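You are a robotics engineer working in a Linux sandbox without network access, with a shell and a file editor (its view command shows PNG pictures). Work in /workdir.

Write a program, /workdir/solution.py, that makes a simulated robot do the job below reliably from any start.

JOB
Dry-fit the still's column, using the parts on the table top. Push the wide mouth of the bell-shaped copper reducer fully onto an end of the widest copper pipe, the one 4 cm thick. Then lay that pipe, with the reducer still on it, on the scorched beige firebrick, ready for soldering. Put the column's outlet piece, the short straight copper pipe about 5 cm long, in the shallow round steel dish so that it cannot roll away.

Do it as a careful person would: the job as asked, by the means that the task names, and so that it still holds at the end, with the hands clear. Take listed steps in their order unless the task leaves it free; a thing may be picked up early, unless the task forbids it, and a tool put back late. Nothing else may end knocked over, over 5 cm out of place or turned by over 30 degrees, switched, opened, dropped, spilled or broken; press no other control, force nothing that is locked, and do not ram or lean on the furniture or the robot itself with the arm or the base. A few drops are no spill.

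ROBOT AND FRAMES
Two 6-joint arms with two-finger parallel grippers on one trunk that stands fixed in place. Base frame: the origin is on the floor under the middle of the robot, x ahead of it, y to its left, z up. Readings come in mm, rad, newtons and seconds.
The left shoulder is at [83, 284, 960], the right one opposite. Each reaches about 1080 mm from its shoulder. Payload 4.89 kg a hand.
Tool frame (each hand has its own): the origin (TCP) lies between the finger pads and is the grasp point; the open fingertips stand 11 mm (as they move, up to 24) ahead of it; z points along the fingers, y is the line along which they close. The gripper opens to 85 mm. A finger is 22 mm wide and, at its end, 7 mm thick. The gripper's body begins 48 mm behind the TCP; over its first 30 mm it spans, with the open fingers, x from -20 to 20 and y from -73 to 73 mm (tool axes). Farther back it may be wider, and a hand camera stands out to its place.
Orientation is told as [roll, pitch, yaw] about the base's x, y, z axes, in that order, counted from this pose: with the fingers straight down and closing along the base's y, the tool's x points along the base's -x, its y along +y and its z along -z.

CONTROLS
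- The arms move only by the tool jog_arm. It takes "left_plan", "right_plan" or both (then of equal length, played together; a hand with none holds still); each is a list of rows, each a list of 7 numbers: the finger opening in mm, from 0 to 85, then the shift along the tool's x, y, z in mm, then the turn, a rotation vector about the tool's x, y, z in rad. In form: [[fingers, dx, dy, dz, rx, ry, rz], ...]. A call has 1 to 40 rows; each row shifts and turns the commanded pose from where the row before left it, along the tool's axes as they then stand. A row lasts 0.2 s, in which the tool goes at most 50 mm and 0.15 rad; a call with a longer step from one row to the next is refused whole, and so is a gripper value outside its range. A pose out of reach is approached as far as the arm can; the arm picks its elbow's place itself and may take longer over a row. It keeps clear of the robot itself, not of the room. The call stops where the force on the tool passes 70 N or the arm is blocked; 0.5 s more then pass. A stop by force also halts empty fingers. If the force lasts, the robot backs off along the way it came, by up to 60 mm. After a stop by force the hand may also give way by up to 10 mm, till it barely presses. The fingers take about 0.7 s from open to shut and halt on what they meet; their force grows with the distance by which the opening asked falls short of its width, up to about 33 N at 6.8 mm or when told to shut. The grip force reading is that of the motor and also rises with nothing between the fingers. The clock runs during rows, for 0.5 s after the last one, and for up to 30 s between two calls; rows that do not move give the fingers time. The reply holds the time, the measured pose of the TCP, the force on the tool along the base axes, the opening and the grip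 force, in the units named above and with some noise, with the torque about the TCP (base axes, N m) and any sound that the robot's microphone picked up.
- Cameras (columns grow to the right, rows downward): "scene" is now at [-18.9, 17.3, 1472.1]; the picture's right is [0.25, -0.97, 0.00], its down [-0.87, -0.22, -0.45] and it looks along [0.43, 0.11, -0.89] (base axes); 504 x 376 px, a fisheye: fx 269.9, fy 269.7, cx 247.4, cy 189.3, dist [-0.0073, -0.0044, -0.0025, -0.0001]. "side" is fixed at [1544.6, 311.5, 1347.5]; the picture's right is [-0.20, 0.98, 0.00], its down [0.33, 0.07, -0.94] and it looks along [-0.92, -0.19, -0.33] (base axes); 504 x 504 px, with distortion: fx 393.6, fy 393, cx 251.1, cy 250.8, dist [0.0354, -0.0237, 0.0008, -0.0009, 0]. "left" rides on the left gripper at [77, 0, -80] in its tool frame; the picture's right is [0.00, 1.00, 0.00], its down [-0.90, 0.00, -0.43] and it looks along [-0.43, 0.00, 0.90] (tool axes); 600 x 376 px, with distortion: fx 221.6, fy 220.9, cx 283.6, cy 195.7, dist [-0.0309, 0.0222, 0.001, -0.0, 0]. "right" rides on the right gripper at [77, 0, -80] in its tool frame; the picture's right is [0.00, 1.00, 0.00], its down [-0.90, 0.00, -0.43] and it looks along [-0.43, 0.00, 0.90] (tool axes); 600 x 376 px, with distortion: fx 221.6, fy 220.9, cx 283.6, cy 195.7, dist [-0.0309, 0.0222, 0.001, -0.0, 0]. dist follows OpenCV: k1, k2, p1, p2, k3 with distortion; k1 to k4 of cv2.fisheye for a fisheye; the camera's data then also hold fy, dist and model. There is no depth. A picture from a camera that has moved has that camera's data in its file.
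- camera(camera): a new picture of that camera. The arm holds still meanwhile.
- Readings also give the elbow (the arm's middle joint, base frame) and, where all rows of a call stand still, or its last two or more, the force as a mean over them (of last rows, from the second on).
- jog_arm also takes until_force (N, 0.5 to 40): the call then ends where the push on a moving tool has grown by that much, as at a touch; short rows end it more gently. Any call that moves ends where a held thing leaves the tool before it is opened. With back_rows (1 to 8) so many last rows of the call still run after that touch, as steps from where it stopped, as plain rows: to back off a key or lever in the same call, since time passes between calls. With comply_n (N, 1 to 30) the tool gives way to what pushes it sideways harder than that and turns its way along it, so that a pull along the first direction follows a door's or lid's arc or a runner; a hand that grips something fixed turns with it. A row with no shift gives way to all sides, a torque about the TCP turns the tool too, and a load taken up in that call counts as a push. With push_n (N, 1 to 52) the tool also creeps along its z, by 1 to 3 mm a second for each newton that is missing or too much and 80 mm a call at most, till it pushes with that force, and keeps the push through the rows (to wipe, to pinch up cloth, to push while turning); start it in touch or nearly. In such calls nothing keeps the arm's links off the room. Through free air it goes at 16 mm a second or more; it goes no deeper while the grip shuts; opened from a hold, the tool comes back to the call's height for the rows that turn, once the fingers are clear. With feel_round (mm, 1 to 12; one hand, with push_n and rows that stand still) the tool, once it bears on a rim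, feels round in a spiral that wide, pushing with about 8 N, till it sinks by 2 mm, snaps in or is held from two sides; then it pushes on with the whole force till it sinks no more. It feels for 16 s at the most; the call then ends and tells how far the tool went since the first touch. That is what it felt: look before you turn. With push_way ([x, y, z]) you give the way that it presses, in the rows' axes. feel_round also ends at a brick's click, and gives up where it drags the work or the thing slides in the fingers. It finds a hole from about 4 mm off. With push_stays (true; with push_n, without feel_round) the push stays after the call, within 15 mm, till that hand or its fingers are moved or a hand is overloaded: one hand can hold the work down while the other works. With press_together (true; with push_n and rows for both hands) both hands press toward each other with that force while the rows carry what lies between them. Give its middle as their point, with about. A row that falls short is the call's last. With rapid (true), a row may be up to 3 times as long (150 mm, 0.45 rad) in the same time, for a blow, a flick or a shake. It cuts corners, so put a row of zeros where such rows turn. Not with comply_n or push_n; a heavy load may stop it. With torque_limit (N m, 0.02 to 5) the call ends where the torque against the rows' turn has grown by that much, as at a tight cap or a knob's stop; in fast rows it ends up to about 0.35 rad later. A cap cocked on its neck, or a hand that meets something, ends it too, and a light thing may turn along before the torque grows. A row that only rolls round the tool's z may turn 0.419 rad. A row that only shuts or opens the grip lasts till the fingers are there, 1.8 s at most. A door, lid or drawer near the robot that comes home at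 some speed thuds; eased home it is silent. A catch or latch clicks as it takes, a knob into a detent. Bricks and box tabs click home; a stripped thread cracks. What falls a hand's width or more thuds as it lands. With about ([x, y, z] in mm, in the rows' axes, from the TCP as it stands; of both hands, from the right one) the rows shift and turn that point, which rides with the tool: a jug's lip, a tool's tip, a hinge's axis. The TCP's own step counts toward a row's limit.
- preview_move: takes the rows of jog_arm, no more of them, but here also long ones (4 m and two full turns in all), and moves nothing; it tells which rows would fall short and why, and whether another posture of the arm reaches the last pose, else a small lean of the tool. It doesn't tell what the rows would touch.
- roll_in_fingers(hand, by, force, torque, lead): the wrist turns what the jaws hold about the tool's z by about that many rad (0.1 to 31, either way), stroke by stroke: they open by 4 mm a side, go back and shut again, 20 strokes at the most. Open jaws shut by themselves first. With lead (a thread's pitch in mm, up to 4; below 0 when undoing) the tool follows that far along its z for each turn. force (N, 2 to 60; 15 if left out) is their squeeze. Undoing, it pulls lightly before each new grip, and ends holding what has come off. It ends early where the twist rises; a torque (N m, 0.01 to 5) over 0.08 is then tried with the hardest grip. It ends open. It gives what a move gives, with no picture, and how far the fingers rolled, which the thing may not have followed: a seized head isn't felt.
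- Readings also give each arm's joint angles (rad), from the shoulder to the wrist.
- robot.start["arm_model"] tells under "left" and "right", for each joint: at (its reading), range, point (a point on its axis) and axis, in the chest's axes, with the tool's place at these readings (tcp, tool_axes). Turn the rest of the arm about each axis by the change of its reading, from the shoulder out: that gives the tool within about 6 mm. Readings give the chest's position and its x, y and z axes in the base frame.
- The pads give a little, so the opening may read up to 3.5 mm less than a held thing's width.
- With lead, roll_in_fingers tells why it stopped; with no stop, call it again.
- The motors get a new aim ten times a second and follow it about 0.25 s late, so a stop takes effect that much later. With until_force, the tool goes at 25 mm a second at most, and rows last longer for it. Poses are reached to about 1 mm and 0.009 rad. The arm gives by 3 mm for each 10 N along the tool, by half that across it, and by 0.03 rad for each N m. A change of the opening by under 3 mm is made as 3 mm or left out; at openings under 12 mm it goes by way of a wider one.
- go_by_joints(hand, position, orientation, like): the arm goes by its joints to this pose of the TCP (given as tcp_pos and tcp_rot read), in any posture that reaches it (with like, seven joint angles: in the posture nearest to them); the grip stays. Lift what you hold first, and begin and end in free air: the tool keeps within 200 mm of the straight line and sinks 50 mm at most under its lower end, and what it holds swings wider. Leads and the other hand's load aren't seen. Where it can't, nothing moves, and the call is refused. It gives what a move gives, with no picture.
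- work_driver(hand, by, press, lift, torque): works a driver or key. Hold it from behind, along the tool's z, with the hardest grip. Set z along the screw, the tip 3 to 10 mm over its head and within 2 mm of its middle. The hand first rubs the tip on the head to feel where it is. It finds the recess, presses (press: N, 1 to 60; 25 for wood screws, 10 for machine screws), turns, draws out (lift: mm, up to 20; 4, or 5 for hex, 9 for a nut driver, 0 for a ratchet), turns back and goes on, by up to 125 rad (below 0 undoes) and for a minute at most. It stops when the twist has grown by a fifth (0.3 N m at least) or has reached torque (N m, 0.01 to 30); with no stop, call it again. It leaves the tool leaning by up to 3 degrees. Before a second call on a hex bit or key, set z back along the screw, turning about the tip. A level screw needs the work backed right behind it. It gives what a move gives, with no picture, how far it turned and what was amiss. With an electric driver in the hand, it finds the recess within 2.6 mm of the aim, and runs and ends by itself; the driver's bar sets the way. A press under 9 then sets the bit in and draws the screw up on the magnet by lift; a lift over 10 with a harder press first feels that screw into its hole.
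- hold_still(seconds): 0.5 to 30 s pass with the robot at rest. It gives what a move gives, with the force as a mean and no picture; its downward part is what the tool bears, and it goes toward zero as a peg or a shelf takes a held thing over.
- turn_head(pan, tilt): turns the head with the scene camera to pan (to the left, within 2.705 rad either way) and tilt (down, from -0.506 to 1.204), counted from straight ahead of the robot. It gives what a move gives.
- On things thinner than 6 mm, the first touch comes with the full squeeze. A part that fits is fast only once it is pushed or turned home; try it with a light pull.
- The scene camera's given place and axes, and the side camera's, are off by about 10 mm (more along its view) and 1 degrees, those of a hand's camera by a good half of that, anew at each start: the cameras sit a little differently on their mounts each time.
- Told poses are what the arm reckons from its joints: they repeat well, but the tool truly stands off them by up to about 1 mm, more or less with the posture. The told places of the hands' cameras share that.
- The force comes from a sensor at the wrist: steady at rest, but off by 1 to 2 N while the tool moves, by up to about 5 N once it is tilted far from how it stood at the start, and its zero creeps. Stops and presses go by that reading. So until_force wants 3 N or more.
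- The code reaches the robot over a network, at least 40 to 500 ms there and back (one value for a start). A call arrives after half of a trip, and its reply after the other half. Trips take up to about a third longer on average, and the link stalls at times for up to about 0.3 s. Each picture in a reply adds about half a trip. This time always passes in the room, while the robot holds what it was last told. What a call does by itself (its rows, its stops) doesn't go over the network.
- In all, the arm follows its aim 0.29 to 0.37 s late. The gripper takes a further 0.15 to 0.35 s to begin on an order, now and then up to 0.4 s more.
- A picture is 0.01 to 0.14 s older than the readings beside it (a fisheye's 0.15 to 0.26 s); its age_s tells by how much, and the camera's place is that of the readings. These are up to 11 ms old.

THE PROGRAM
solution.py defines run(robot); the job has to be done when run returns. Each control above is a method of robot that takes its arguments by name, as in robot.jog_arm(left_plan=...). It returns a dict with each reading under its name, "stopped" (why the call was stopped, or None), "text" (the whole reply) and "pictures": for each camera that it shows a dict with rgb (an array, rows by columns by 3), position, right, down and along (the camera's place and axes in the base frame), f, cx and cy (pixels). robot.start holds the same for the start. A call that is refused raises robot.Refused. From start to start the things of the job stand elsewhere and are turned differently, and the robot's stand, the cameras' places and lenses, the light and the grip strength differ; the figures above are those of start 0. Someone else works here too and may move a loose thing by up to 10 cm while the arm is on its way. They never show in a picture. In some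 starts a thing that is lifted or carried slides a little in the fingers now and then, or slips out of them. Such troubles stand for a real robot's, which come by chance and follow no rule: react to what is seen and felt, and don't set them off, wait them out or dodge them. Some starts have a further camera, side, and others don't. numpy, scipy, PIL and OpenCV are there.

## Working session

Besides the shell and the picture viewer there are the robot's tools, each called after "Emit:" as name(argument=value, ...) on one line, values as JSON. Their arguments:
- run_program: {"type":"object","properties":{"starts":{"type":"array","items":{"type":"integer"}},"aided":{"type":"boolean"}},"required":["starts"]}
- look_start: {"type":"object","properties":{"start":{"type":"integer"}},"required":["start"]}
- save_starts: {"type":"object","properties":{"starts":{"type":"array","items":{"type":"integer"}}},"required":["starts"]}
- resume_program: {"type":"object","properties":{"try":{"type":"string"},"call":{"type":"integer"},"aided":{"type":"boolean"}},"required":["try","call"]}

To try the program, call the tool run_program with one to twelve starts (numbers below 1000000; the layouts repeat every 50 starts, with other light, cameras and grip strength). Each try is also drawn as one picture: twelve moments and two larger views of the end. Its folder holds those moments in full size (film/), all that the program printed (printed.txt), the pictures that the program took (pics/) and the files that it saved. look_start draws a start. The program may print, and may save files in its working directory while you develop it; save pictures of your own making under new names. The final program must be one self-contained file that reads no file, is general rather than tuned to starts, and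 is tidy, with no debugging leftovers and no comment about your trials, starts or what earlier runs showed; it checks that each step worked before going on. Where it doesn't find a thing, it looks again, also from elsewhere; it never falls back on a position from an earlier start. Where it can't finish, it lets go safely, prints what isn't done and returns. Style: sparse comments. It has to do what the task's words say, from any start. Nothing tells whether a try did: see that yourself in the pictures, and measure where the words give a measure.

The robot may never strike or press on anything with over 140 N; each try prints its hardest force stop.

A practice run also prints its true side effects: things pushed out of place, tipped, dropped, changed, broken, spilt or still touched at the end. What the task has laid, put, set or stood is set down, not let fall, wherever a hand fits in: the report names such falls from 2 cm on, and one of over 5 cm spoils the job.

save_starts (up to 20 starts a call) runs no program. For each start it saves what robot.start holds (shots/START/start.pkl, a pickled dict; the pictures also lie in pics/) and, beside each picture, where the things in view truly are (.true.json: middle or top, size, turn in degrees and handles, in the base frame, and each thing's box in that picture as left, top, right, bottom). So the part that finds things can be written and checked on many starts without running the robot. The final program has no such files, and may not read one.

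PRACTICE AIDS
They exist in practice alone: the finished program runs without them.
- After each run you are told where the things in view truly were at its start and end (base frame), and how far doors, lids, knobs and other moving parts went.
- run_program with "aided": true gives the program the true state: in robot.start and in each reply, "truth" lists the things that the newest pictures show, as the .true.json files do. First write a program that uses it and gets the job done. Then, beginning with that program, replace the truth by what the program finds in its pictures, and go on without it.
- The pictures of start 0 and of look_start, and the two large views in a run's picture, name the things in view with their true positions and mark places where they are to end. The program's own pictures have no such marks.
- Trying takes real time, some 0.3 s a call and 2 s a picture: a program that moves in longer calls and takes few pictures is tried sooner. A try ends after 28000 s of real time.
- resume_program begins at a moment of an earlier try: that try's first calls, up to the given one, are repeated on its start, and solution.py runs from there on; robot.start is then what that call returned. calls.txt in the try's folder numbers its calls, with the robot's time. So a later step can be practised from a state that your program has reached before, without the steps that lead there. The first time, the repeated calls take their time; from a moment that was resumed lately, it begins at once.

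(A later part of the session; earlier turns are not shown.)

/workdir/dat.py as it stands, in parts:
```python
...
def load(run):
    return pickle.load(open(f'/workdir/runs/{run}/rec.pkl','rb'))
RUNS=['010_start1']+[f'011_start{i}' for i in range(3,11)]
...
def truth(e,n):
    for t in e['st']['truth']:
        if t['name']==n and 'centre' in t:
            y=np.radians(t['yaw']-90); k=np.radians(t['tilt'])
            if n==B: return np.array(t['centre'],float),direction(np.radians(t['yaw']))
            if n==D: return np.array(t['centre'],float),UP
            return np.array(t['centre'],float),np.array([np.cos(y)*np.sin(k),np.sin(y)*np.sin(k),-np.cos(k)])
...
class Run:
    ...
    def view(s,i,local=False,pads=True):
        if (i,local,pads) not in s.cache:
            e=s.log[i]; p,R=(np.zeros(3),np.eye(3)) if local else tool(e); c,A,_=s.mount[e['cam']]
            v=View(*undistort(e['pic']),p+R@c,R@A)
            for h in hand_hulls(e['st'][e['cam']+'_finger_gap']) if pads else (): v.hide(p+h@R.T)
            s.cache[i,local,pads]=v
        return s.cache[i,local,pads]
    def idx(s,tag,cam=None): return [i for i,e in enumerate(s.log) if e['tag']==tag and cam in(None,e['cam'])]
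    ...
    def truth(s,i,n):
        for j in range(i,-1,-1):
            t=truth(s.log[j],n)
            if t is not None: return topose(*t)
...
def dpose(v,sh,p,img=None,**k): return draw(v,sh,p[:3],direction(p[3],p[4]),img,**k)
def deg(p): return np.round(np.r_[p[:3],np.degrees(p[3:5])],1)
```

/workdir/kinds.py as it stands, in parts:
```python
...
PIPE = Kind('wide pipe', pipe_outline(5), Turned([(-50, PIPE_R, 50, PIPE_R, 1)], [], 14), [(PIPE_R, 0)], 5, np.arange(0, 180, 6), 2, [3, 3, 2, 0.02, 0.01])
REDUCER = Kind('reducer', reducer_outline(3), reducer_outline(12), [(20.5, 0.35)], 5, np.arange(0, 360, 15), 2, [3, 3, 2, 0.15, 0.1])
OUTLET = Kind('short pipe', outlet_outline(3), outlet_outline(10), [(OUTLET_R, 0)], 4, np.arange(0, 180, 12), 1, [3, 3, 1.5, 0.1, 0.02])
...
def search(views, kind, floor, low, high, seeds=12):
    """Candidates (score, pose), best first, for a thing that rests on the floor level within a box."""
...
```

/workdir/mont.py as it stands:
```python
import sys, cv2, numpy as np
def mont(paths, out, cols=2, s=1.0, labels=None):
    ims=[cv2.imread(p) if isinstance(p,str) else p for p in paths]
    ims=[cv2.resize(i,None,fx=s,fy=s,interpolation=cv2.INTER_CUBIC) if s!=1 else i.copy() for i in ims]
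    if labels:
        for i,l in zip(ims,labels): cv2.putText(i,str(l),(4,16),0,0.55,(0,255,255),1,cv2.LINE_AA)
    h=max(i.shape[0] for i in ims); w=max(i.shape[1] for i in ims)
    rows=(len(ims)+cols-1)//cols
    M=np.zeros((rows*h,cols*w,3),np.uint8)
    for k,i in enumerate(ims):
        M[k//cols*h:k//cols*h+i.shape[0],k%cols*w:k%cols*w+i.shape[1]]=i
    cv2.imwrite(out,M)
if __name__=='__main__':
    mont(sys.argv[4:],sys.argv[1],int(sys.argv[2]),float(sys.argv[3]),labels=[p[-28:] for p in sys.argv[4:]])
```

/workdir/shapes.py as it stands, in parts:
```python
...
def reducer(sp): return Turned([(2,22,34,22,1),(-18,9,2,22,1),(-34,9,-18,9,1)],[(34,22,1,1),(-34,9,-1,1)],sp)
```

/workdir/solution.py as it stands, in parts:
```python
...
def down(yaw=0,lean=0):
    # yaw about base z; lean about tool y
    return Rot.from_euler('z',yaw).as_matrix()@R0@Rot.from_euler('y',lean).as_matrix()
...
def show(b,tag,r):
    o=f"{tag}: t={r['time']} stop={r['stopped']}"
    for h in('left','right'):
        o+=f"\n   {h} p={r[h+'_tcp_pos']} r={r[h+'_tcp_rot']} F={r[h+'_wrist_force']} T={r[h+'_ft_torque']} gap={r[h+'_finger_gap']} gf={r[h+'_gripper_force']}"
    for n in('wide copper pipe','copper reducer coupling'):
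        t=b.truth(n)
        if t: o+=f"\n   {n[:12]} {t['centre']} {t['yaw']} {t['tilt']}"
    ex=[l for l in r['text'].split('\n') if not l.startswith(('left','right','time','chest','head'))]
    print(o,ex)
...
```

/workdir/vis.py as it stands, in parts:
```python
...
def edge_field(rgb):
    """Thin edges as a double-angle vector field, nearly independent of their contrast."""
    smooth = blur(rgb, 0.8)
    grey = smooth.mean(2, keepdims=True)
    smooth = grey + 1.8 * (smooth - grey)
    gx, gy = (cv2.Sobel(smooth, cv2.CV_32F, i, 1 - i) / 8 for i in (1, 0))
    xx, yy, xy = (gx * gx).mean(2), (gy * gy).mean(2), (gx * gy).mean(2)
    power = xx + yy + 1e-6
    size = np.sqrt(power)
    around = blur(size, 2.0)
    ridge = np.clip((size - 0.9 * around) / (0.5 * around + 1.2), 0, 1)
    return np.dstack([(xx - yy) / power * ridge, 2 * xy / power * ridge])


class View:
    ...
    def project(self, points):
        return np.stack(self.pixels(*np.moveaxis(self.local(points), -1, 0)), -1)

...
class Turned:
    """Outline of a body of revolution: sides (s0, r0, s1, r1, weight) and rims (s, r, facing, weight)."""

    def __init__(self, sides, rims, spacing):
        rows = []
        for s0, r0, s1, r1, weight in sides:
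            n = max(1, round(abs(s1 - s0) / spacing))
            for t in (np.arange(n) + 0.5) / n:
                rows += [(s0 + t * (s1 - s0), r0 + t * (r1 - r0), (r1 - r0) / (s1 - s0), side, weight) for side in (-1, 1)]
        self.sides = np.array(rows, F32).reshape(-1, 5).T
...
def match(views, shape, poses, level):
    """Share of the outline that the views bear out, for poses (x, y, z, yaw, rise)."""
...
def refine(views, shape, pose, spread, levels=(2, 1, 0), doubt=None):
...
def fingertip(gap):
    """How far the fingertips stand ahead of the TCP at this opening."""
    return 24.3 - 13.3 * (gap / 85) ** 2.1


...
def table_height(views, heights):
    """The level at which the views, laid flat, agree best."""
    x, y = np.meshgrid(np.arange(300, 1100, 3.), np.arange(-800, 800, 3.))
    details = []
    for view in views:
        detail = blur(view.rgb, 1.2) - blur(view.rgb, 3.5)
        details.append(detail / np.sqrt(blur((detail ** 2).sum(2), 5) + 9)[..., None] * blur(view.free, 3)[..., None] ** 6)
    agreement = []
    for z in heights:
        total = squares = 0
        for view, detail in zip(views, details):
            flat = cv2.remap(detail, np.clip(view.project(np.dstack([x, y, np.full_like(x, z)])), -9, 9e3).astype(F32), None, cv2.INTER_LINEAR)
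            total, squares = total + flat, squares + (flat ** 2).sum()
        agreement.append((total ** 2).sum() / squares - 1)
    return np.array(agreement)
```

View /workdir/tmp/a.png

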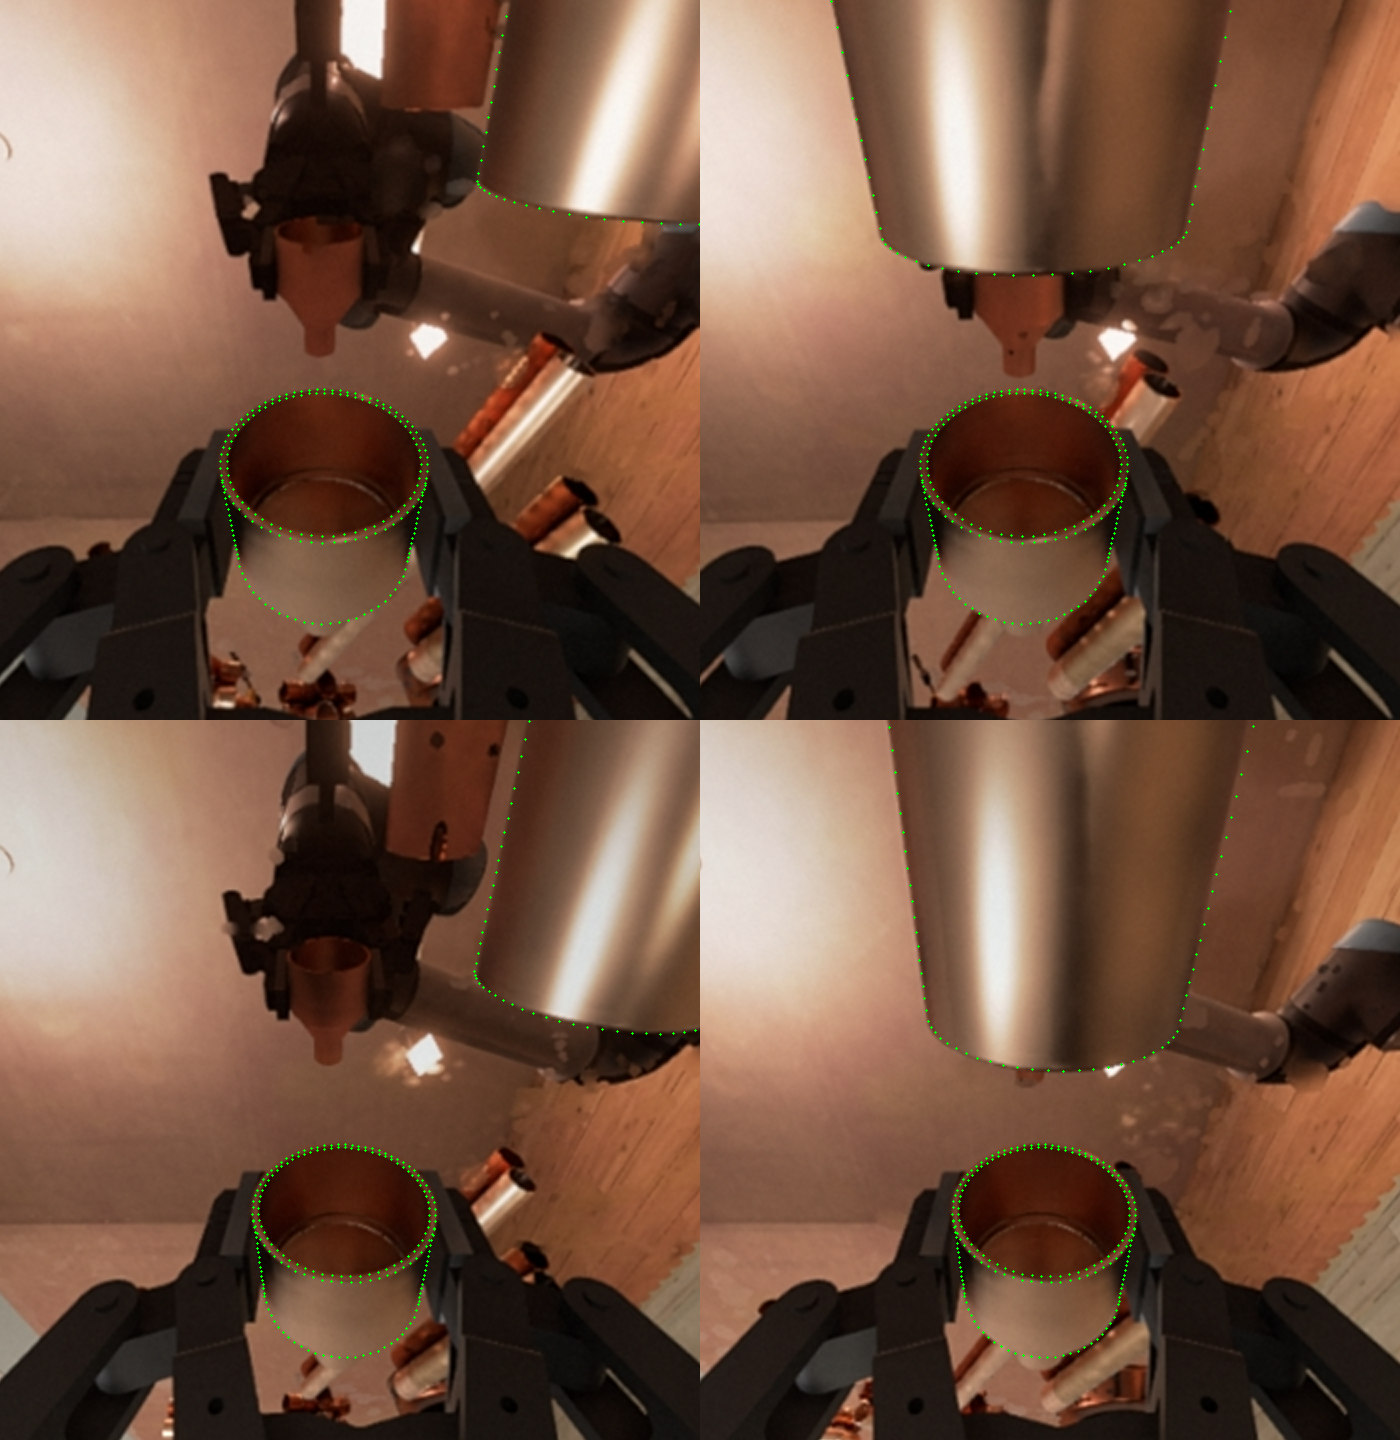

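```bash
cd /workdir
cat > t5.py <<'E'
from dat import *
from kinds import *
P=[]
for s in range(40):
    st=pickle.load(open(f'shots/{s}/start.pkl','rb')); P.append(np.r_[st['left_tcp_pos'],st['right_tcp_pos'],st['left_tcp_rot'],st['right_tcp_rot'],st['left_finger_gap'],st['right_finger_gap']])
print(np.min(P,0),np.max(P,0),sep='\n'); print({k:(v if k!='joints' else v[:2]) for k,v in st['arm_model']['left'].items()} if isinstance(st['arm_model']['left'],dict) else st['arm_model']['left'][:2])
K={W:PIPE,Q:REDUCER,S:OUTLET}
dq=np.array([3,3,3,.1,.1])
for n in RUNS:
    r=Run(n); o=n[4:]
    for name,k in K.items():
        L=r.idx('look '+name)[-3:]; A=r.idx('at '+name)
        p,s=refine([r.view(i) for i in L],k.fine,r.truth(L[-1],name),k.spread)
        o+=f' | {name[:5]} look {s:.2f} above {match([r.view(L[-1])],k.fine,p,1)[0]:.2f} at '+' '.join(f'{refine([r.view(a)],k.fine,p,k.spread/2,(1,),dq)[1]:.2f}' for a in A)
        q=p+[0,60,0,0,0]; o+=f' off {refine([r.view(A[-1])],k.fine,q,k.spread/2,(1,),dq)[1]:.2f}'
    L=r.idx('look '+S); c=r.truth(L[0],S); vs=[r.view(i) for i in L]
    o+=' | false red %.2f'%search(vs,REDUCER,890.5,c[:2]-200,c[:2]+200,6)[0][0]
    L=r.idx('look '+Q); c=r.truth(L[0],Q); vs=[r.view(i) for i in L]; t=r.truth(L[0],S)
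    o+=' out %.2f'%max(s for s,p in search(vs,OUTLET,890.5,c[:2]-140,c[:2]+140,8) if np.linalg.norm(p[:2]-t[:2])>25)
    print(o,flush=True)
E
time python3 t5.py
```

```text
[ 443.9    155.8   1151.1    372.6   -238.7   1147.3     -0.002   -0.002   -0.002   -0.002   -0.002   -0.002   85.      85.   ]
[ 594.4    403.2   1253.6    567.8    -67.4   1253.3      0.002    0.004    0.002    0.002    0.002    0.004   85.3     85.3  ]
{'at': [0.08674, -0.06632, 0.0, 1.44409, 1.37759, 1.5708, 0.08674], 'range': [[-2.96706, 2.96706], [-1.65806, 1.95477], [0.0, 0.0], [0.03491, 2.86234], [-1.15192, 4.76475], [-2.96706, 2.96706], [-3.05433, 3.05433]], 'point': [[60.0, 420.0, 0.0], [48.0, 282.5, 0.0], [48.0, 282.5, 0.0], [31.4, 415.5, 424.1], [414.7, 382.1, 499.2], [403.7, 255.6, 499.2], [503.2, 247.0, 399.2]], 'axis': [[0.0, 0.0, -1.0], [0.0866, 0.9962, 0.0], [0.0, 0.0, 0.0], [0.0866, 0.9962, 0.0], [-0.0866, -0.9962, 0.0], [0.9962, -0.0866, -0.0004], [0.0004, -0.0001, 1.0]], 'slides': [False, False, False, False, False, False, False], 'tcp': [503.2, 247.0, 257.1], 'tool_axes': [[-1.0, 0.0, 0.0004], [0.0, 1.0, 0.0001], [-0.0004, 0.0001, -1.0]]}
start1 | wide  look 0.51 above 0.44 at 0.42 off 0.02 | coppe look 0.53 above 0.43 at 0.37 off 0.05 | short look 0.35 above 0.31 at 0.37 off -0.01 | false red 0.23 out 0.26
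start3 | wide  look 0.51 above 0.43 at 0.41 off 0.02 | coppe look 0.53 above 0.41 at 0.40 off 0.05 | short look 0.38 above 0.31 at 0.40 off -0.02 | false red 0.19 out 0.21
start4 | wide  look 0.46 above 0.44 at 0.41 off 0.02 | coppe look 0.54 above 0.43 at 0.36 off 0.06 | short look 0.33 above 0.29 at 0.37 off -0.01 | false red 0.22 out 0.20
start5 | wide  look 0.50 above 0.44 at 0.39 off 0.03 | coppe look 0.53 above 0.42 at 0.39 off 0.06 | short look 0.37 above 0.33 at 0.39 off -0.02 | false red 0.21 out 0.23
start6 | wide  look 0.55 above 0.45 at 0.42 off 0.08 | coppe look 0.54 above 0.43 at 0.39 off 0.06 | short look 0.37 above 0.31 at 0.37 off -0.02 | false red 0.22 out 0.23
start7 | wide  look 0.50 above 0.43 at 0.20 0.38 off 0.20 | coppe look 0.54 above 0.44 at 0.38 off 0.06 | short look 0.37 above 0.32 at 0.39 off -0.00 | false red 0.23 out 0.23
start8 | wide  look 0.48 above 0.42 at 0.38 off 0.03 | coppe look 0.54 above 0.44 at 0.40 off 0.06 | short look 0.37 above 0.31 at 0.39 off 0.01 | false red 0.19 out 0.32
start9 | wide  look 0.46 above 0.39 at 0.40 off 0.02 | coppe look 0.54 above 0.43 at 0.37 off 0.05 | short look 0.36 above 0.29 at 0.40 off -0.01 | false red 0.21 out 0.20
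start10 | wide  look 0.50 above 0.44 at 0.40 off 0.02 | coppe look 0.54 above 0.44 at 0.38 off 0.06 | short look 0.36 above 0.31 at 0.38 off 0.00 | false red 0.23 out 0.24
real	0m42.866s
user	0m44.552s
sys	0m1.151s
```

```bash
cd /workdir && cat > t6.py <<'E'
from dat import *
from kinds import *
from mont import mont
ims=[]
def parts(vs,p,r=7.5,h=23):
    shs=[Turned([(-h,r,h,r,1)],[],3),Turned([],[(h,r,1,1)],3),Turned([],[(-h,r,-1,1)],3),Turned([(w*(h+6),r,w*(h+26),r,1) for w in(-1,1)],[],3)]
    return np.round([match(vs,s,p,1)[0] for s in shs],2)
def crop(v,p):
    s=3; im=dpose(v,OUTLET.fine,p,s=s); u=np.clip(v.project(p[:3])*s,0,[1800,1128]).astype(int); im=cv2.copyMakeBorder(im,130,130,130,130,0); ims.append(im[u[1]:u[1]+260,u[0]:u[0]+260])
for n in [RUNS[i] for i in(0,2,6)]:
    r=Run(n); L=r.idx('look '+S); vs=[r.view(i) for i in L]; p,s=refine(vs,OUTLET.fine,r.truth(L[0],S),OUTLET.spread)
    print('true',round(s,2),parts(vs,p),[parts(vs,p,rr,23)[0] for rr in(7,7.5,8)],[parts(vs,p,7.5,hh)[1:3].mean().round(2) for hh in(22,22.5,23,23.5,24)])
    crop(vs[0],p);crop(vs[2],p)
    L=r.idx('look '+Q); c=r.truth(L[0],Q); vs=[r.view(i) for i in L]; t=r.truth(L[0],S)
    s,p=[(s,p) for s,p in search(vs,OUTLET,890.5,c[:2]-140,c[:2]+140,8) if np.linalg.norm(p[:2]-t[:2])>25][0]
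    print('false',round(s,2),deg(p),parts(vs,p))
    for v in vs: crop(v,p)
mont(ims,'tmp/a.png',5,1)
E
time python3 t6.py
```

```text
true 0.35 [0.44 0.24 0.45 0.02] [np.float64(0.4), np.float64(0.44), np.float64(0.44)] [np.float64(0.22), np.float64(0.3), np.float64(0.34), np.float64(0.36), np.float64(0.33)]
false 0.23 [ 898.  -110.6  892.7   -7.2   -3.6] [0.31 0.   0.11 0.01]
true 0.33 [0.41 0.28 0.41 0.01] [np.float64(0.35), np.float64(0.41), np.float64(0.42)] [np.float64(0.24), np.float64(0.31), np.float64(0.34), np.float64(0.34), np.float64(0.3)]
false 0.2 [651.1 195.4 897.3 152.8   8.5] [ 0.03  0.    0.31 -0.26]
true 0.37 [ 0.47  0.24  0.4  -0.03] [np.float64(0.45), np.float64(0.47), np.float64(0.45)] [np.float64(0.2), np.float64(0.28), np.float64(0.32), np.float64(0.34), np.float64(0.32)]
false 0.32 [634.1  90.9 901.1  73.4  -0. ] [ 0.52 -0.06  0.26  0.06]
real	0m5.317s
user	0m5.134s
sys	0m0.440s
```

View /workdir/tmp/a.png

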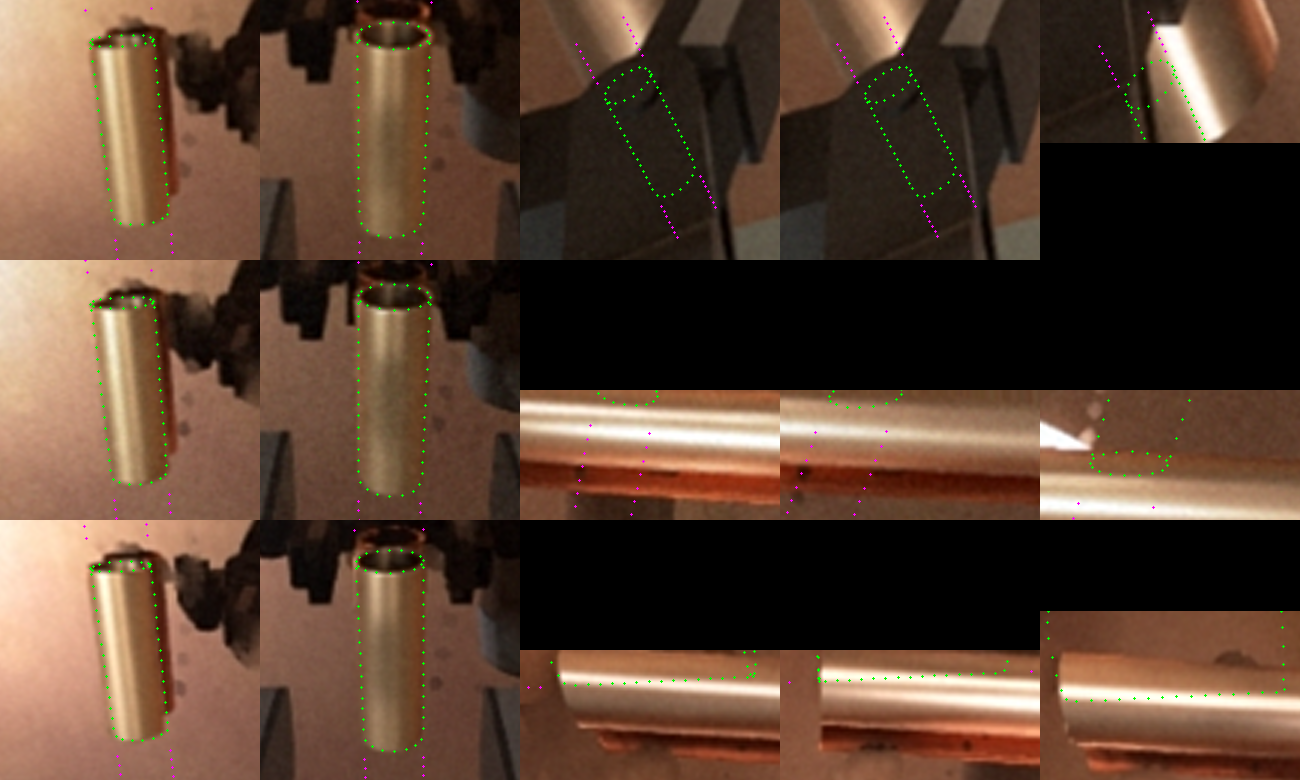

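```bash
cd /workdir && mkdir -p src && cat > src/a_vision.py <<'E'
"""Dry-fits the still's column: reducer onto the wide pipe, pipe onto the firebrick, outlet piece into the dish.

Things are found by matching their outlines to the edges in several pictures of the hand cameras.
A pose is (x, y, z, yaw, rise): a thing's middle and the way its axis points. Units: mm, rad, N.
"""
import cv2
import numpy as np
from scipy.spatial.transform import Rotation as Rot

UP = np.array([0., 0., 1.])
F32 = np.float32
BLURS = (0.6, 1.3, 2.6, 5.0)
RANDOM = np.random.default_rng(0)


class Trouble(Exception):
    """A step did not work out."""


# ---------------------------------------------------------------- geometry

def unit(vector):
    return vector / np.maximum(np.linalg.norm(vector, axis=-1, keepdims=True), 1e-9)


def wrap(angle):
    return (angle + np.pi) % (2 * np.pi) - np.pi


def direction(yaw, rise=0.):
    yaw, rise = np.broadcast_arrays(yaw, rise)
    return np.stack([np.cos(yaw) * np.cos(rise), np.sin(yaw) * np.cos(rise), np.sin(rise)], -1)


def axis_of(pose):
    return direction(pose[..., 3], pose[..., 4])


def pose_of(centre, axis):
    x, y, z = np.moveaxis(unit(axis), -1, 0)
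    return np.concatenate([centre, np.stack([np.arctan2(y, x), np.arcsin(np.clip(z, -1, 1))], -1)], -1)


def shifted(pose, distance):
    return pose + np.r_[distance * axis_of(pose), 0, 0]


def turned_round(pose):
    return pose_of(pose[:3], -axis_of(pose))


def frame(axis, up):
    side = unit(np.cross(up, axis))
    return np.c_[axis, side, np.cross(axis, side)]


def upright(yaw, lean=0.):
    """Tool axes, fingers down, the camera behind; a positive lean raises the camera's side."""
    return Rot.from_euler('yz', [lean, yaw]).as_matrix() @ np.diag([-1., 1., -1.])


def grid(*ranges):
    return np.stack(np.meshgrid(*ranges, indexing='ij'), -1).reshape(-1, len(ranges)).astype(float)


def climb(merit, start, spread, rounds=8, count=140):
    """Cross-entropy search for the highest merit near the start."""
    best, spread = np.array(start, float), np.asarray(spread, float)
    root = np.eye(len(best))
    for _ in range(rounds):
        steps = RANDOM.standard_normal((count, len(best))) @ root.T
        steps[0] = 0
        elite = steps[np.argsort(-merit(best + steps * spread))[:count // 7]]
        best = best + elite.mean(0) * spread
        root = np.linalg.cholesky(0.45 * root @ root.T + 0.55 * elite.T @ elite / len(elite) + 1e-9 * np.eye(len(best)))
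    return best


# ---------------------------------------------------------------- pictures

def blur(image, sigma):
    return cv2.GaussianBlur(image, (0, 0), sigma)


def undistort(picture):
    lens = np.array([[picture['f'], 0, picture['cx']], [0, picture.get('fy', picture['f']), picture['cy']], [0, 0, 1]])
    rgb = np.ascontiguousarray(picture['rgb'], dtype=F32)
    distortion = np.array(picture.get('dist', np.zeros(5)), float)
    maps = cv2.initUndistortRectifyMap(lens, distortion, None, lens, rgb.shape[1::-1], cv2.CV_32FC1)
    return cv2.remap(rgb, *maps, cv2.INTER_CUBIC, borderMode=cv2.BORDER_REPLICATE), lens


def edge_field(rgb):
    """Thin edges as a double-angle vector field, nearly independent of their contrast."""
    smooth = blur(rgb, 0.8)
    grey = smooth.mean(2, keepdims=True)
    smooth = grey + 1.8 * (smooth - grey)
    gx, gy = (cv2.Sobel(smooth, cv2.CV_32F, i, 1 - i) / 8 for i in (1, 0))
    xx, yy, xy = (gx * gx).mean(2), (gy * gy).mean(2), (gx * gy).mean(2)
    power = xx + yy + 1e-6
    size = np.sqrt(power)
    around = blur(size, 2.0)
    ridge = np.clip((size - 0.9 * around) / (0.5 * around + 1.2), 0, 1)
    return np.dstack([(xx - yy) / power * ridge, 2 * xy / power * ridge])


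class View:
    """An undistorted picture with its camera's place; hulls are convex things that block the sight."""

    def __init__(self, rgb, lens, position, axes, hulls=()):
        self.rgb, self.lens, self.position, self.axes = rgb, lens, position, axes
        self.free = np.zeros(rgb.shape[:2], F32)
        self.free[4:-4, 4:-4] = 1
        for hull in hulls:
            hull = hull[self.local(hull)[:, 2] > 20]
            if len(hull) > 2:
                cv2.fillConvexPoly(self.free, cv2.convexHull(np.round(self.project(hull)).astype(np.int32)), 0)
        self.edges = edge_field(rgb) * self.free[..., None]
        self.fields = {}

    def field(self, level):
        if level not in self.fields:
            edges = blur(self.edges, BLURS[level]) * np.hypot(1, 1.1 * BLURS[level])
            edges /= np.sqrt(0.6 + (edges ** 2).sum(2, keepdims=True))
            self.fields[level] = np.dstack([edges * self.free[..., None], self.free]).astype(F32)
        return self.fields[level]

    def local(self, points):
        return (points - self.position) @ self.axes

    def pixels(self, x, y, z):
        (fx, _, cx), (_, fy, cy), _ = self.lens.tolist()
        ahead = np.maximum(z, 20)
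        return np.where(z > 20, fx * x / ahead + cx, -9), fy * y / ahead + cy

    def project(self, points):
        return np.stack(self.pixels(*np.moveaxis(self.local(points), -1, 0)), -1)

    def covers(self, points, size):
        x, y, z = self.local(points).T
        height, width = self.free.shape
        return ((z > -size) & (x * x + y * y + z * z < (450 + size) ** 2)
                & (np.abs(x) < 0.5 * width / self.lens[0, 0] * z + 1.7 * size)
                & (np.abs(y) < 0.5 * height / self.lens[1, 1] * z + 1.4 * size))

    def evidence(self, points, tangents, level):
        """How well edges run along the tangents at the points (camera's axes), and which points are in sight."""
        (x, y, z), (tx, ty, tz) = points, tangents
        u, v = (np.clip(w, -9, 9e3).astype(F32) for w in self.pixels(x, y, z))
        got = cv2.remap(self.field(level), u, v, cv2.INTER_LINEAR)
        du, dv = tx * z - x * tz, ty * z - y * tz
        return (got[..., 0] * (dv * dv - du * du) - 2 * got[..., 1] * du * dv) / (du * du + dv * dv + 1e-6), got[..., 2]


def table_height(views, heights):
    """The level at which the views, laid flat, agree best."""
    x, y = np.meshgrid(np.arange(300, 1100, 3.), np.arange(-800, 800, 3.))
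    details = []
    for view in views:
        detail = blur(view.rgb, 1.2) - blur(view.rgb, 3.5)
        details.append(detail * (blur(view.free, 3) ** 6 / np.sqrt(blur((detail ** 2).sum(2), 5) + 9))[..., None])

    def agreement(z):
        places = np.dstack([x, y, np.full_like(x, z)])
        flats = [cv2.remap(detail, np.clip(view.project(places), -9, 9e3).astype(F32), None, cv2.INTER_LINEAR)
                 for view, detail in zip(views, details)]
        return (sum(flats) ** 2).sum() / sum((flat ** 2).sum() + 1e-6 for flat in flats)

    return max(heights, key=agreement)


# ---------------------------------------------------------------- outlines

class Turned:
    """Outline of a body of revolution: sides (s0, r0, s1, r1, weight) and rims (s, r, facing, weight)."""

    def __init__(self, spacing, sides=(), rims=()):
        rows = []
        for s0, r0, s1, r1, weight in sides:
            count = max(1, round(abs(s1 - s0) / spacing))
            for t, side in grid((np.arange(count) + 0.5) / count, (-1, 1)):
                rows.append((s0 + t * (s1 - s0), r0 + t * (r1 - r0), (r1 - r0) / (s1 - s0), side, weight))
        self.sides = np.array(rows, F32).reshape(-1, 5).T
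        rows = []
        for s, r, facing, weight in rims:
            angles = np.linspace(0, 2 * np.pi, 2 * max(3, round(np.pi * r / spacing)), endpoint=False)
            rows += [(s, r, np.cos(angle), np.sin(angle), facing, weight) for angle in angles]
        self.rims = np.array(rows, F32).reshape(-1, 6).T
        self.size = max(np.hypot(*part[:2]).max(initial=0) for part in (self.sides, self.rims))

    def outline(self, centre, axis, _up):
        along = -(centre * axis).sum(1, keepdims=True)
        toward = -centre - along * axis
        away = np.linalg.norm(toward, axis=1, keepdims=True) + 1e-3
        axis, near, aside = (w.T[..., None] for w in (axis, toward / away, np.cross(axis, toward / away)))
        s, r, slope, side, weight = self.sides
        cos = (r + slope * (along - s)) / away
        out = cos * near + side * np.sqrt(np.maximum(1 - cos * cos, 0)) * aside
        limbs = s * axis + r * out, axis + slope * out, weight * (np.abs(cos) < 1)
        s, r, cos, sin, facing, weight = self.rims
        seen = (facing * (along - s) > 0) | (cos * away > r)
        rings = s * axis + r * cos * near + r * sin * aside, cos * aside - sin * near, weight * seen
        points, tangents, weights = (np.concatenate(pair, -1) for pair in zip(limbs, rings))
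        return points + centre.T[..., None], tangents, weights


class Wire:
    """Outline of straight edges, each a pair of points (along the axis, across it, up)."""

    def __init__(self, spacing, edges):
        points, tangents = [], []
        for a, b in np.array(edges, float):
            count = max(2, round(np.linalg.norm(b - a) / spacing))
            points += [a + (b - a) * (i + 0.5) / count for i in range(count)]
            tangents += [unit(b - a)] * count
        self.points, self.tangents = np.array(points, F32).T, np.array(tangents, F32).T
        self.size = np.linalg.norm(self.points, axis=0).max()

    def outline(self, centre, axis, up):
        axes = np.stack([axis, np.cross(up, axis), np.broadcast_to(up, axis.shape)], -1)
        points, tangents = (np.moveaxis(axes @ w, 1, 0) for w in (self.points, self.tangents))
        return points + centre.T[..., None], tangents, np.ones(points.shape[1:], F32)


def match(views, shape, poses, level=1):
    """Share of the outline that the views bear out; edges at points of negative weight count against it."""
    poses = np.atleast_2d(poses)
    centres, axes = poses[:, :3], axis_of(poses)
    found, seen, whole = np.zeros((3, len(poses)))
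    for view in views:
        near = np.nonzero(view.covers(centres, shape.size))[0]
        for first in range(0, len(near), 2000):
            some = near[first:first + 2000]
            local = view.local(centres[some]), axes[some] @ view.axes, UP @ view.axes
            points, tangents, weights = shape.outline(*(w.astype(F32) for w in local))
            edge, free = view.evidence(points, tangents, level)
            found[some] += (np.where(weights < 0, np.maximum(edge, 0), edge) * weights).sum(1)
            weights = np.maximum(weights, 0)
            seen[some] += (free * weights).sum(1)
            whole[some] = np.maximum(whole[some], weights.sum(1))
    return found / (seen + 0.5 * whole + 1e-6)


def refine(views, shape, start, spread, levels=(2, 1, 0), doubt=np.inf, lowest=-np.inf):
    """The pose near the start that fits best; the lowest height keeps it off its mirror image."""
    def merit(poses, level):
        cost = 0.01 * (((poses - start) / doubt) ** 2).sum(1) + 0.1 * np.maximum(lowest - poses[:, 2], 0)
        return match(views, shape, poses, level) - cost

    pose = start
    for i, level in enumerate(levels):
        pose = climb(lambda poses: merit(poses, level), pose, np.array(spread) * 0.5 ** i)
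    return pose


# ---------------------------------------------------------------- the gripper as its own camera sees it

# Edges of one fully open finger and of the palm, in the tool's frame.
HALF_GRIPPER = np.array([
    ((11, 43.5, 7.2), (11, 48.4, 7.2)), ((11, 49.1, -25), (11, 49.1, 5)), ((-11, 42.7, -26), (-11, 42.7, 5)),
    ((8, 42.6, 10.1), (-8, 42.6, 10.1)), ((11, 44.1, -25), (11, 44.1, 5)), ((11, 44, -26.8), (11, 48.4, -26.8)),
    ((9, 54.2, -25), (9, 54.2, -7)), ((13.5, 7.5, -50.2), (13.5, 13.7, -50.2)),
    ((13.5, 1, -51.8), (13.5, 6, -50.5)), ((13.5, 14.3, -50.7), (13.5, 14.3, -52.7))])
GRIPPER = Wire(1, np.r_[HALF_GRIPPER, HALF_GRIPPER * [1, -1, 1]])


def true_mount(view):
    """A hand camera's place and axes in the tool's frame, corrected by where it sees the open fingers."""
    points, tangents = view.local(GRIPPER.points.T).T, view.axes.T @ GRIPPER.tangents

    def merit(fixes, level):
        back = Rot.from_rotvec(-fixes[:, 3:]).as_matrix()
        seen = (np.moveaxis(back @ w, 1, 0) for w in (points - fixes[:, :3, None], tangents))
        return view.evidence(*seen, level)[0].mean(1) - 0.004 * ((fixes[:, 3:] / 0.007) ** 2).sum(1)

    fixes = grid(range(-22, 23, 2), range(-22, 23, 2), range(-24, 25, 3), [0], [0], [0])
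    fix = fixes[np.argmax(merit(fixes, 2))]
    for level, scale in ((2, 1), (1, 0.6), (0, 0.4)):
        fix = climb(lambda tried: merit(tried, level), fix, scale * np.array([1.5, 1.5, 2, 0.008, 0.008, 0.008]), 15)
    if merit(fix[None], 0)[0] < 0.35:
        return view.position, view.axes
    return view.position + view.axes @ fix[:3], view.axes @ Rot.from_rotvec(fix[3:]).as_matrix()


def fingertip(gap):
    """How far the fingertips stand ahead of the TCP at this opening."""
    return 24.3 - 13.3 * (max(gap, 0) / 85) ** 2.1


def gripper_hulls(gap):
    half, tip = gap / 2, fingertip(gap)
    finger = [grid((-12, 12), (half - 0.5, half + 8), (tip - 38, tip + 0.5)),
              grid((-10, 10), (half + 2, half + 13), (tip - 40, tip - 9)),
              np.r_[grid((-17, 17), (half + 1, half + 32), (tip - 40, tip - 50)), grid((-19, 19), (8, 58), [-75])]]
    return [grid((-20, 20), (-40, 40), (-51, -70))] + [hull * [1, side, 1] for hull in finger for side in (-1, 1)]
E
cat > src/b_things.py <<'E'


# ---------------------------------------------------------------- the things of the job

PIPE_R, PIPE_HALF = 20.65, 154.5
REDUCER_R, REDUCER_HALF, SOCKET = 22.1, 34., 27.5
OUTLET_R, OUTLET_HALF = 7.5, 23.2
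BRICK_HALF = (114.3, 57.1, 16.)
DISH_R, DISH_HALF, DISH_FLOOR = 74., 21., -7.
SEATED = PIPE_HALF + REDUCER_HALF - SOCKET

PIPE_END = Turned(2, [(-70, PIPE_R, 0, PIPE_R, 1)], [(0, PIPE_R, 1, 2)])
PIPE_STRETCH = Turned(14, [(-50, PIPE_R, 50, PIPE_R, 1)])
LOW, HIGH = np.array([300, -720]), np.array([1020, 720])


def turned(spacing, parts):
    return Turned(spacing, *(sum(lists, []) for lists in zip(*parts)))


class Thing:
    """What a thing looks like, how to search for it and look at it, and where it was last seen."""

    sure = 0.22
    rests = ()          # (height of the middle, rise) in which it can lie
    stands = ()         # (ahead, aside, height) of the TCP for close views
    step, yaws, level = 5, (0,), 2
    spread = (3, 3, 2, 0.1, 0.05)
    width = reach = weight = 0.
    either_way = True

    def __init__(self, name, outline, parts, coarse, fine):
        self.name = name
        self.fine, self.coarse = outline(fine, parts), outline(coarse, parts)
        self.parts = [outline(fine, [part]) for part in parts]
        self.pose = None
        self.fell = False

    def certainty(self, views, pose):
        """Low unless every part of the outline is seen."""
        return (match(views, self.fine, pose)[0] + min(match(views, part, pose)[0] for part in self.parts)) / 2

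    def settle(self, views, pose, table, levels=(2, 1, 0)):
        lowest = table + min(height for height, _ in self.rests) - 3
        pose = refine(views, self.fine, pose, self.spread, levels, np.array([np.inf, np.inf, 8, np.inf, 0.15]), lowest)
        return self.certainty(views, pose), pose

    def promising(self, views, places):
        """The places around which the views show the most edges."""
        total, count = np.zeros((2, len(places)))
        for view in views:
            density = np.sqrt(blur((view.field(1)[..., :2] ** 2).sum(2), 7))
            u, v = np.clip(view.project(places), 0, np.array(density.shape[::-1]) - 1).astype(int).T
            free = view.free[v, u] * view.covers(places, 0)
            total += density[v, u] * free
            count += free
        return places[np.argsort(-total / (count + 0.5))[:max(4000, len(places) // 5)]]

    def complete(self, _views, seed):
        return seed

    def search(self, views, table, low=LOW, high=HIGH, lifts=(0,)):
        """Candidates (certainty, pose), best first, for the thing lying within a box."""
        xy = grid(*(np.arange(a, b, self.step) for a, b in zip(low, high)))
        seeds = []
        for height, rise in self.rests:
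            for lift in lifts:
                places = self.promising(views, np.c_[xy, np.full(len(xy), table + lift + height)])
                yaws = self.yaws if abs(rise) < 1 else [0]
                seeds += [np.c_[places, np.tile([np.radians(yaw), rise], (len(places), 1))] for yaw in yaws]
        seeds = np.concatenate(seeds)
        seeds = seeds[np.argsort(-match(views, self.coarse, seeds, self.level))[:5000]]
        found = []
        while len(seeds) and len(found) < 14:
            found.append(self.settle(views, self.complete(views, seeds[0]), table, (2, 1)))
            apart = np.linalg.norm(seeds[:, :3] - seeds[0, :3], axis=1) > 0.5 * self.coarse.size
            seeds = seeds[apart | (axis_of(seeds) @ axis_of(seeds[0]) < 0.8)]
        return sorted(found, key=lambda candidate: -candidate[0])

    def hull(self, pose):
        r = self.width / 2 + 3
        ring = direction(np.arange(12) * np.pi / 6)[:, [2, 0, 1]] * r
        rings = np.concatenate([ring + [s, 0, 0] for s in np.linspace(-self.reach, self.reach, 24)])
        return pose[:3] + rings @ frame(axis_of(pose), UP + 1e-6).T


class Pipe(Thing):
    rests = ((PIPE_R, 0),)
    stands = ((-35, 60, 130), (90, -50, 130), (0, 0, 110))
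    yaws = range(0, 180, 6)
    spread = (3, 3, 2, 0.02, 0.015)
    width, reach, weight = 2 * PIPE_R, PIPE_HALF, 5.
    balance = 0.
    held = Turned(4, [(-120, PIPE_R, 120, PIPE_R, 1)])

    def __init__(self, name='wide pipe', length=PIPE_HALF, far_end=([], [(PIPE_HALF, PIPE_R, 1, 1.5)])):
        sides = [(-PIPE_HALF, PIPE_R, length, PIPE_R, 0.6)]
        super().__init__(name, turned, [(sides, []), ([], [(-PIPE_HALF, PIPE_R, -1, 1.5)]), far_end], 14, 4)
        self.coarse = PIPE_STRETCH

    def complete(self, views, seed):
        """Slides the whole outline along a stretch of pipe."""
        seed = refine(views, self.coarse, seed, (3, 3, 3, 0.05, 0.05), (2, 1), np.array([30, 30, 8, 1, 0.15]))
        poses = np.array([shifted(way, s) for way in (seed, turned_round(seed)) for s in range(-150, 151, 3)])
        return poses[np.argmax(match(views, self.fine, poses, 2))]


class Reducer(Thing):
    """Its axis points out of the wide mouth."""

    sides = [(2.5, REDUCER_R, REDUCER_HALF, REDUCER_R, 1), (-17.5, 9.2, 0.5, 20, 1), (-34, 8.8, -17.5, 8.8, 1)]
    rims = [(REDUCER_HALF, 21.1, 1, 1), (2.5, REDUCER_R, -1, 0.6), (-34, 8.8, -1, 1)]
    sure = 0.27
    rests = ((20.5, 0.35), (REDUCER_R, 0), (REDUCER_HALF, -np.pi / 2))
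    stands = ((20, 45, 90), (20, -45, 90), (10, 0, 70))
    yaws = range(0, 360, 15)
    spread = (3, 3, 2, 0.15, 0.1)
    width, reach, weight = 2 * REDUCER_R, REDUCER_HALF, 1.2
    either_way = False
    held = Turned(2, [(2.5, REDUCER_R, REDUCER_HALF, REDUCER_R, 0.5)],
                  [(REDUCER_HALF, REDUCER_R, 1, 1), (REDUCER_HALF, PIPE_R, 1, 1), (2.5, REDUCER_R, -1, 1)])

    def __init__(self):
        parts = [(self.sides[:1], self.rims[1:2]), ([], self.rims[:1]), (self.sides[1:], self.rims[2:])]
        super().__init__('reducer', turned, parts, 12, 3)


class Column(Pipe):
    """The wide pipe with the reducer on the end that its axis points to."""

    stands = ((-45, 60, 140), (150, -50, 140), (50, 0, 120))
    reach, weight = SEATED + REDUCER_HALF, 6.2
    balance = 30.
    either_way = False

    def __init__(self):
        sides = [(SEATED - s0, r0, SEATED - s1, r1, 1.5) for s0, r0, s1, r1, _ in Reducer.sides]
        rims = [(SEATED - s, r, -facing, 1) for s, r, facing, _ in Reducer.rims[1:]]
        super().__init__('pipe with the reducer', PIPE_HALF - SOCKET, (sides, rims))


class Outlet(Thing):
    sure = 0.19
    rests = ((OUTLET_R, 0),)
    stands = ((20, 45, 85), (20, -45, 85), (10, 0, 75))
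    step, yaws, level = 4, range(0, 180, 12), 1
    spread = (3, 3, 1.5, 0.1, 0.02)
    width, reach, weight = 2 * OUTLET_R, OUTLET_HALF, 0.2
    held = None

    def __init__(self):
        r, half = OUTLET_R, OUTLET_HALF
        # Sides that run on beyond the ends belong to a longer pipe.
        sides = [(-half, r, half, r, 1)] + [(way * (half + 6), r, way * (half + 26), r, -1) for way in (-1, 1)]
        parts = [(sides, []), ([], [(half, r - 0.4, 1, 1)]), ([], [(-half, r - 0.4, -1, 1)])]
        super().__init__('short pipe', turned, parts, 10, 3)


class Dish(Thing):
    rests = ((DISH_HALF, np.pi / 2),)
    stands = ((20, 70, 62), (20, 0, 62))
    step, spread = 6, (4, 4, 3, 0, 0)

    def __init__(self):
        super().__init__('dish', turned, [([], [(DISH_HALF, DISH_R, 1, 1), (DISH_FLOOR, 57, 1, 0.4)])], 20, 6)

    def promising(self, _views, places):
        return places


class Brick(Thing):
    rests = ((BRICK_HALF[2], 0),)
    stands = ((20, 90, 64), (20, 0, 64))
    step, yaws, level = 10, range(0, 180, 6), 3
    spread = (5, 5, 3, 0.04, 0)

    def __init__(self):
        top = grid((-1, 1), (-1, 1), [1])[[0, 1, 3, 2]] * BRICK_HALF
        super().__init__('firebrick', Wire, [(top[i - 1], top[i]) for i in range(4)], 28, 6)

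    def promising(self, _views, places):
        return places
E
cat > src/c_arms.py <<'E'


# ---------------------------------------------------------------- the robot

WRIST, REACH, WINDING = 242., 895., 2.8
STILL = [0.] * 6


class Body:
    """The robot's controls, with its latest readings."""

    def __init__(self, robot):
        self.robot, self.state = robot, dict(robot.start)
        self.left, self.right = self.arms = Arm(self, 'left', 1), Arm(self, 'right', -1)
        self.snapped = False

    def call(self, control, **arguments):
        try:
            reply = getattr(self.robot, control)(**arguments)
        except self.robot.Refused as refusal:
            raise Trouble(f'{control} was refused: {refusal}') from refusal
        self.state.update(reply)
        self.snapped |= any(line.startswith('heard') and 'snap' in line for line in reply['text'].splitlines())
        lost = [arm.let_go(fell=True) for arm in self.arms if arm.has_lost_load(reply.get('stopped') or '')]
        if lost:
            raise Trouble(f'the {lost[0].name} slipped out of the fingers')
        return reply

    def jog(self, plans, **options):
        """Plays each arm's rows; tells whether an expected touch ended them."""
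        length = max(len(rows) for rows in plans.values())
        for first in range(0, length, 40):
            arguments = {f'{arm.name}_plan': [[float(value) for value in (arm.opening, *row)]
                                              for row in (rows + [STILL] * length)[first:min(first + 40, length)]]
                         for arm, rows in plans.items()}
            stop = self.call('jog_arm', **arguments, **options)['stopped']
            if stop and 'until_force' in options and 'as much as was asked' in stop:
                return True
            if stop:
                raise Trouble(stop)
        return False


class Arm:
    def __init__(self, body, name, side):
        self.body, self.name, self.side = body, name, side
        state = body.state
        self.shoulder = np.array(state['chest position']) + state['arm_model'][name]['point'][0]
        picture = state['pictures'][name]
        axes = Rot.from_matrix(np.c_[picture['right'], picture['down'], picture['along']]).as_matrix()
        self.mount = self.told_mount = (picture['position'] - self.position) @ self.axes, self.axes.T @ axes
        self.opening = 85.
        self.load = self.hold = self.unladen = None

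    def read(self, key):
        return np.array(self.body.state[f'{self.name}_{key}'], float)

    @property
    def position(self):
        return self.read('tcp_pos')

    @property
    def axes(self):
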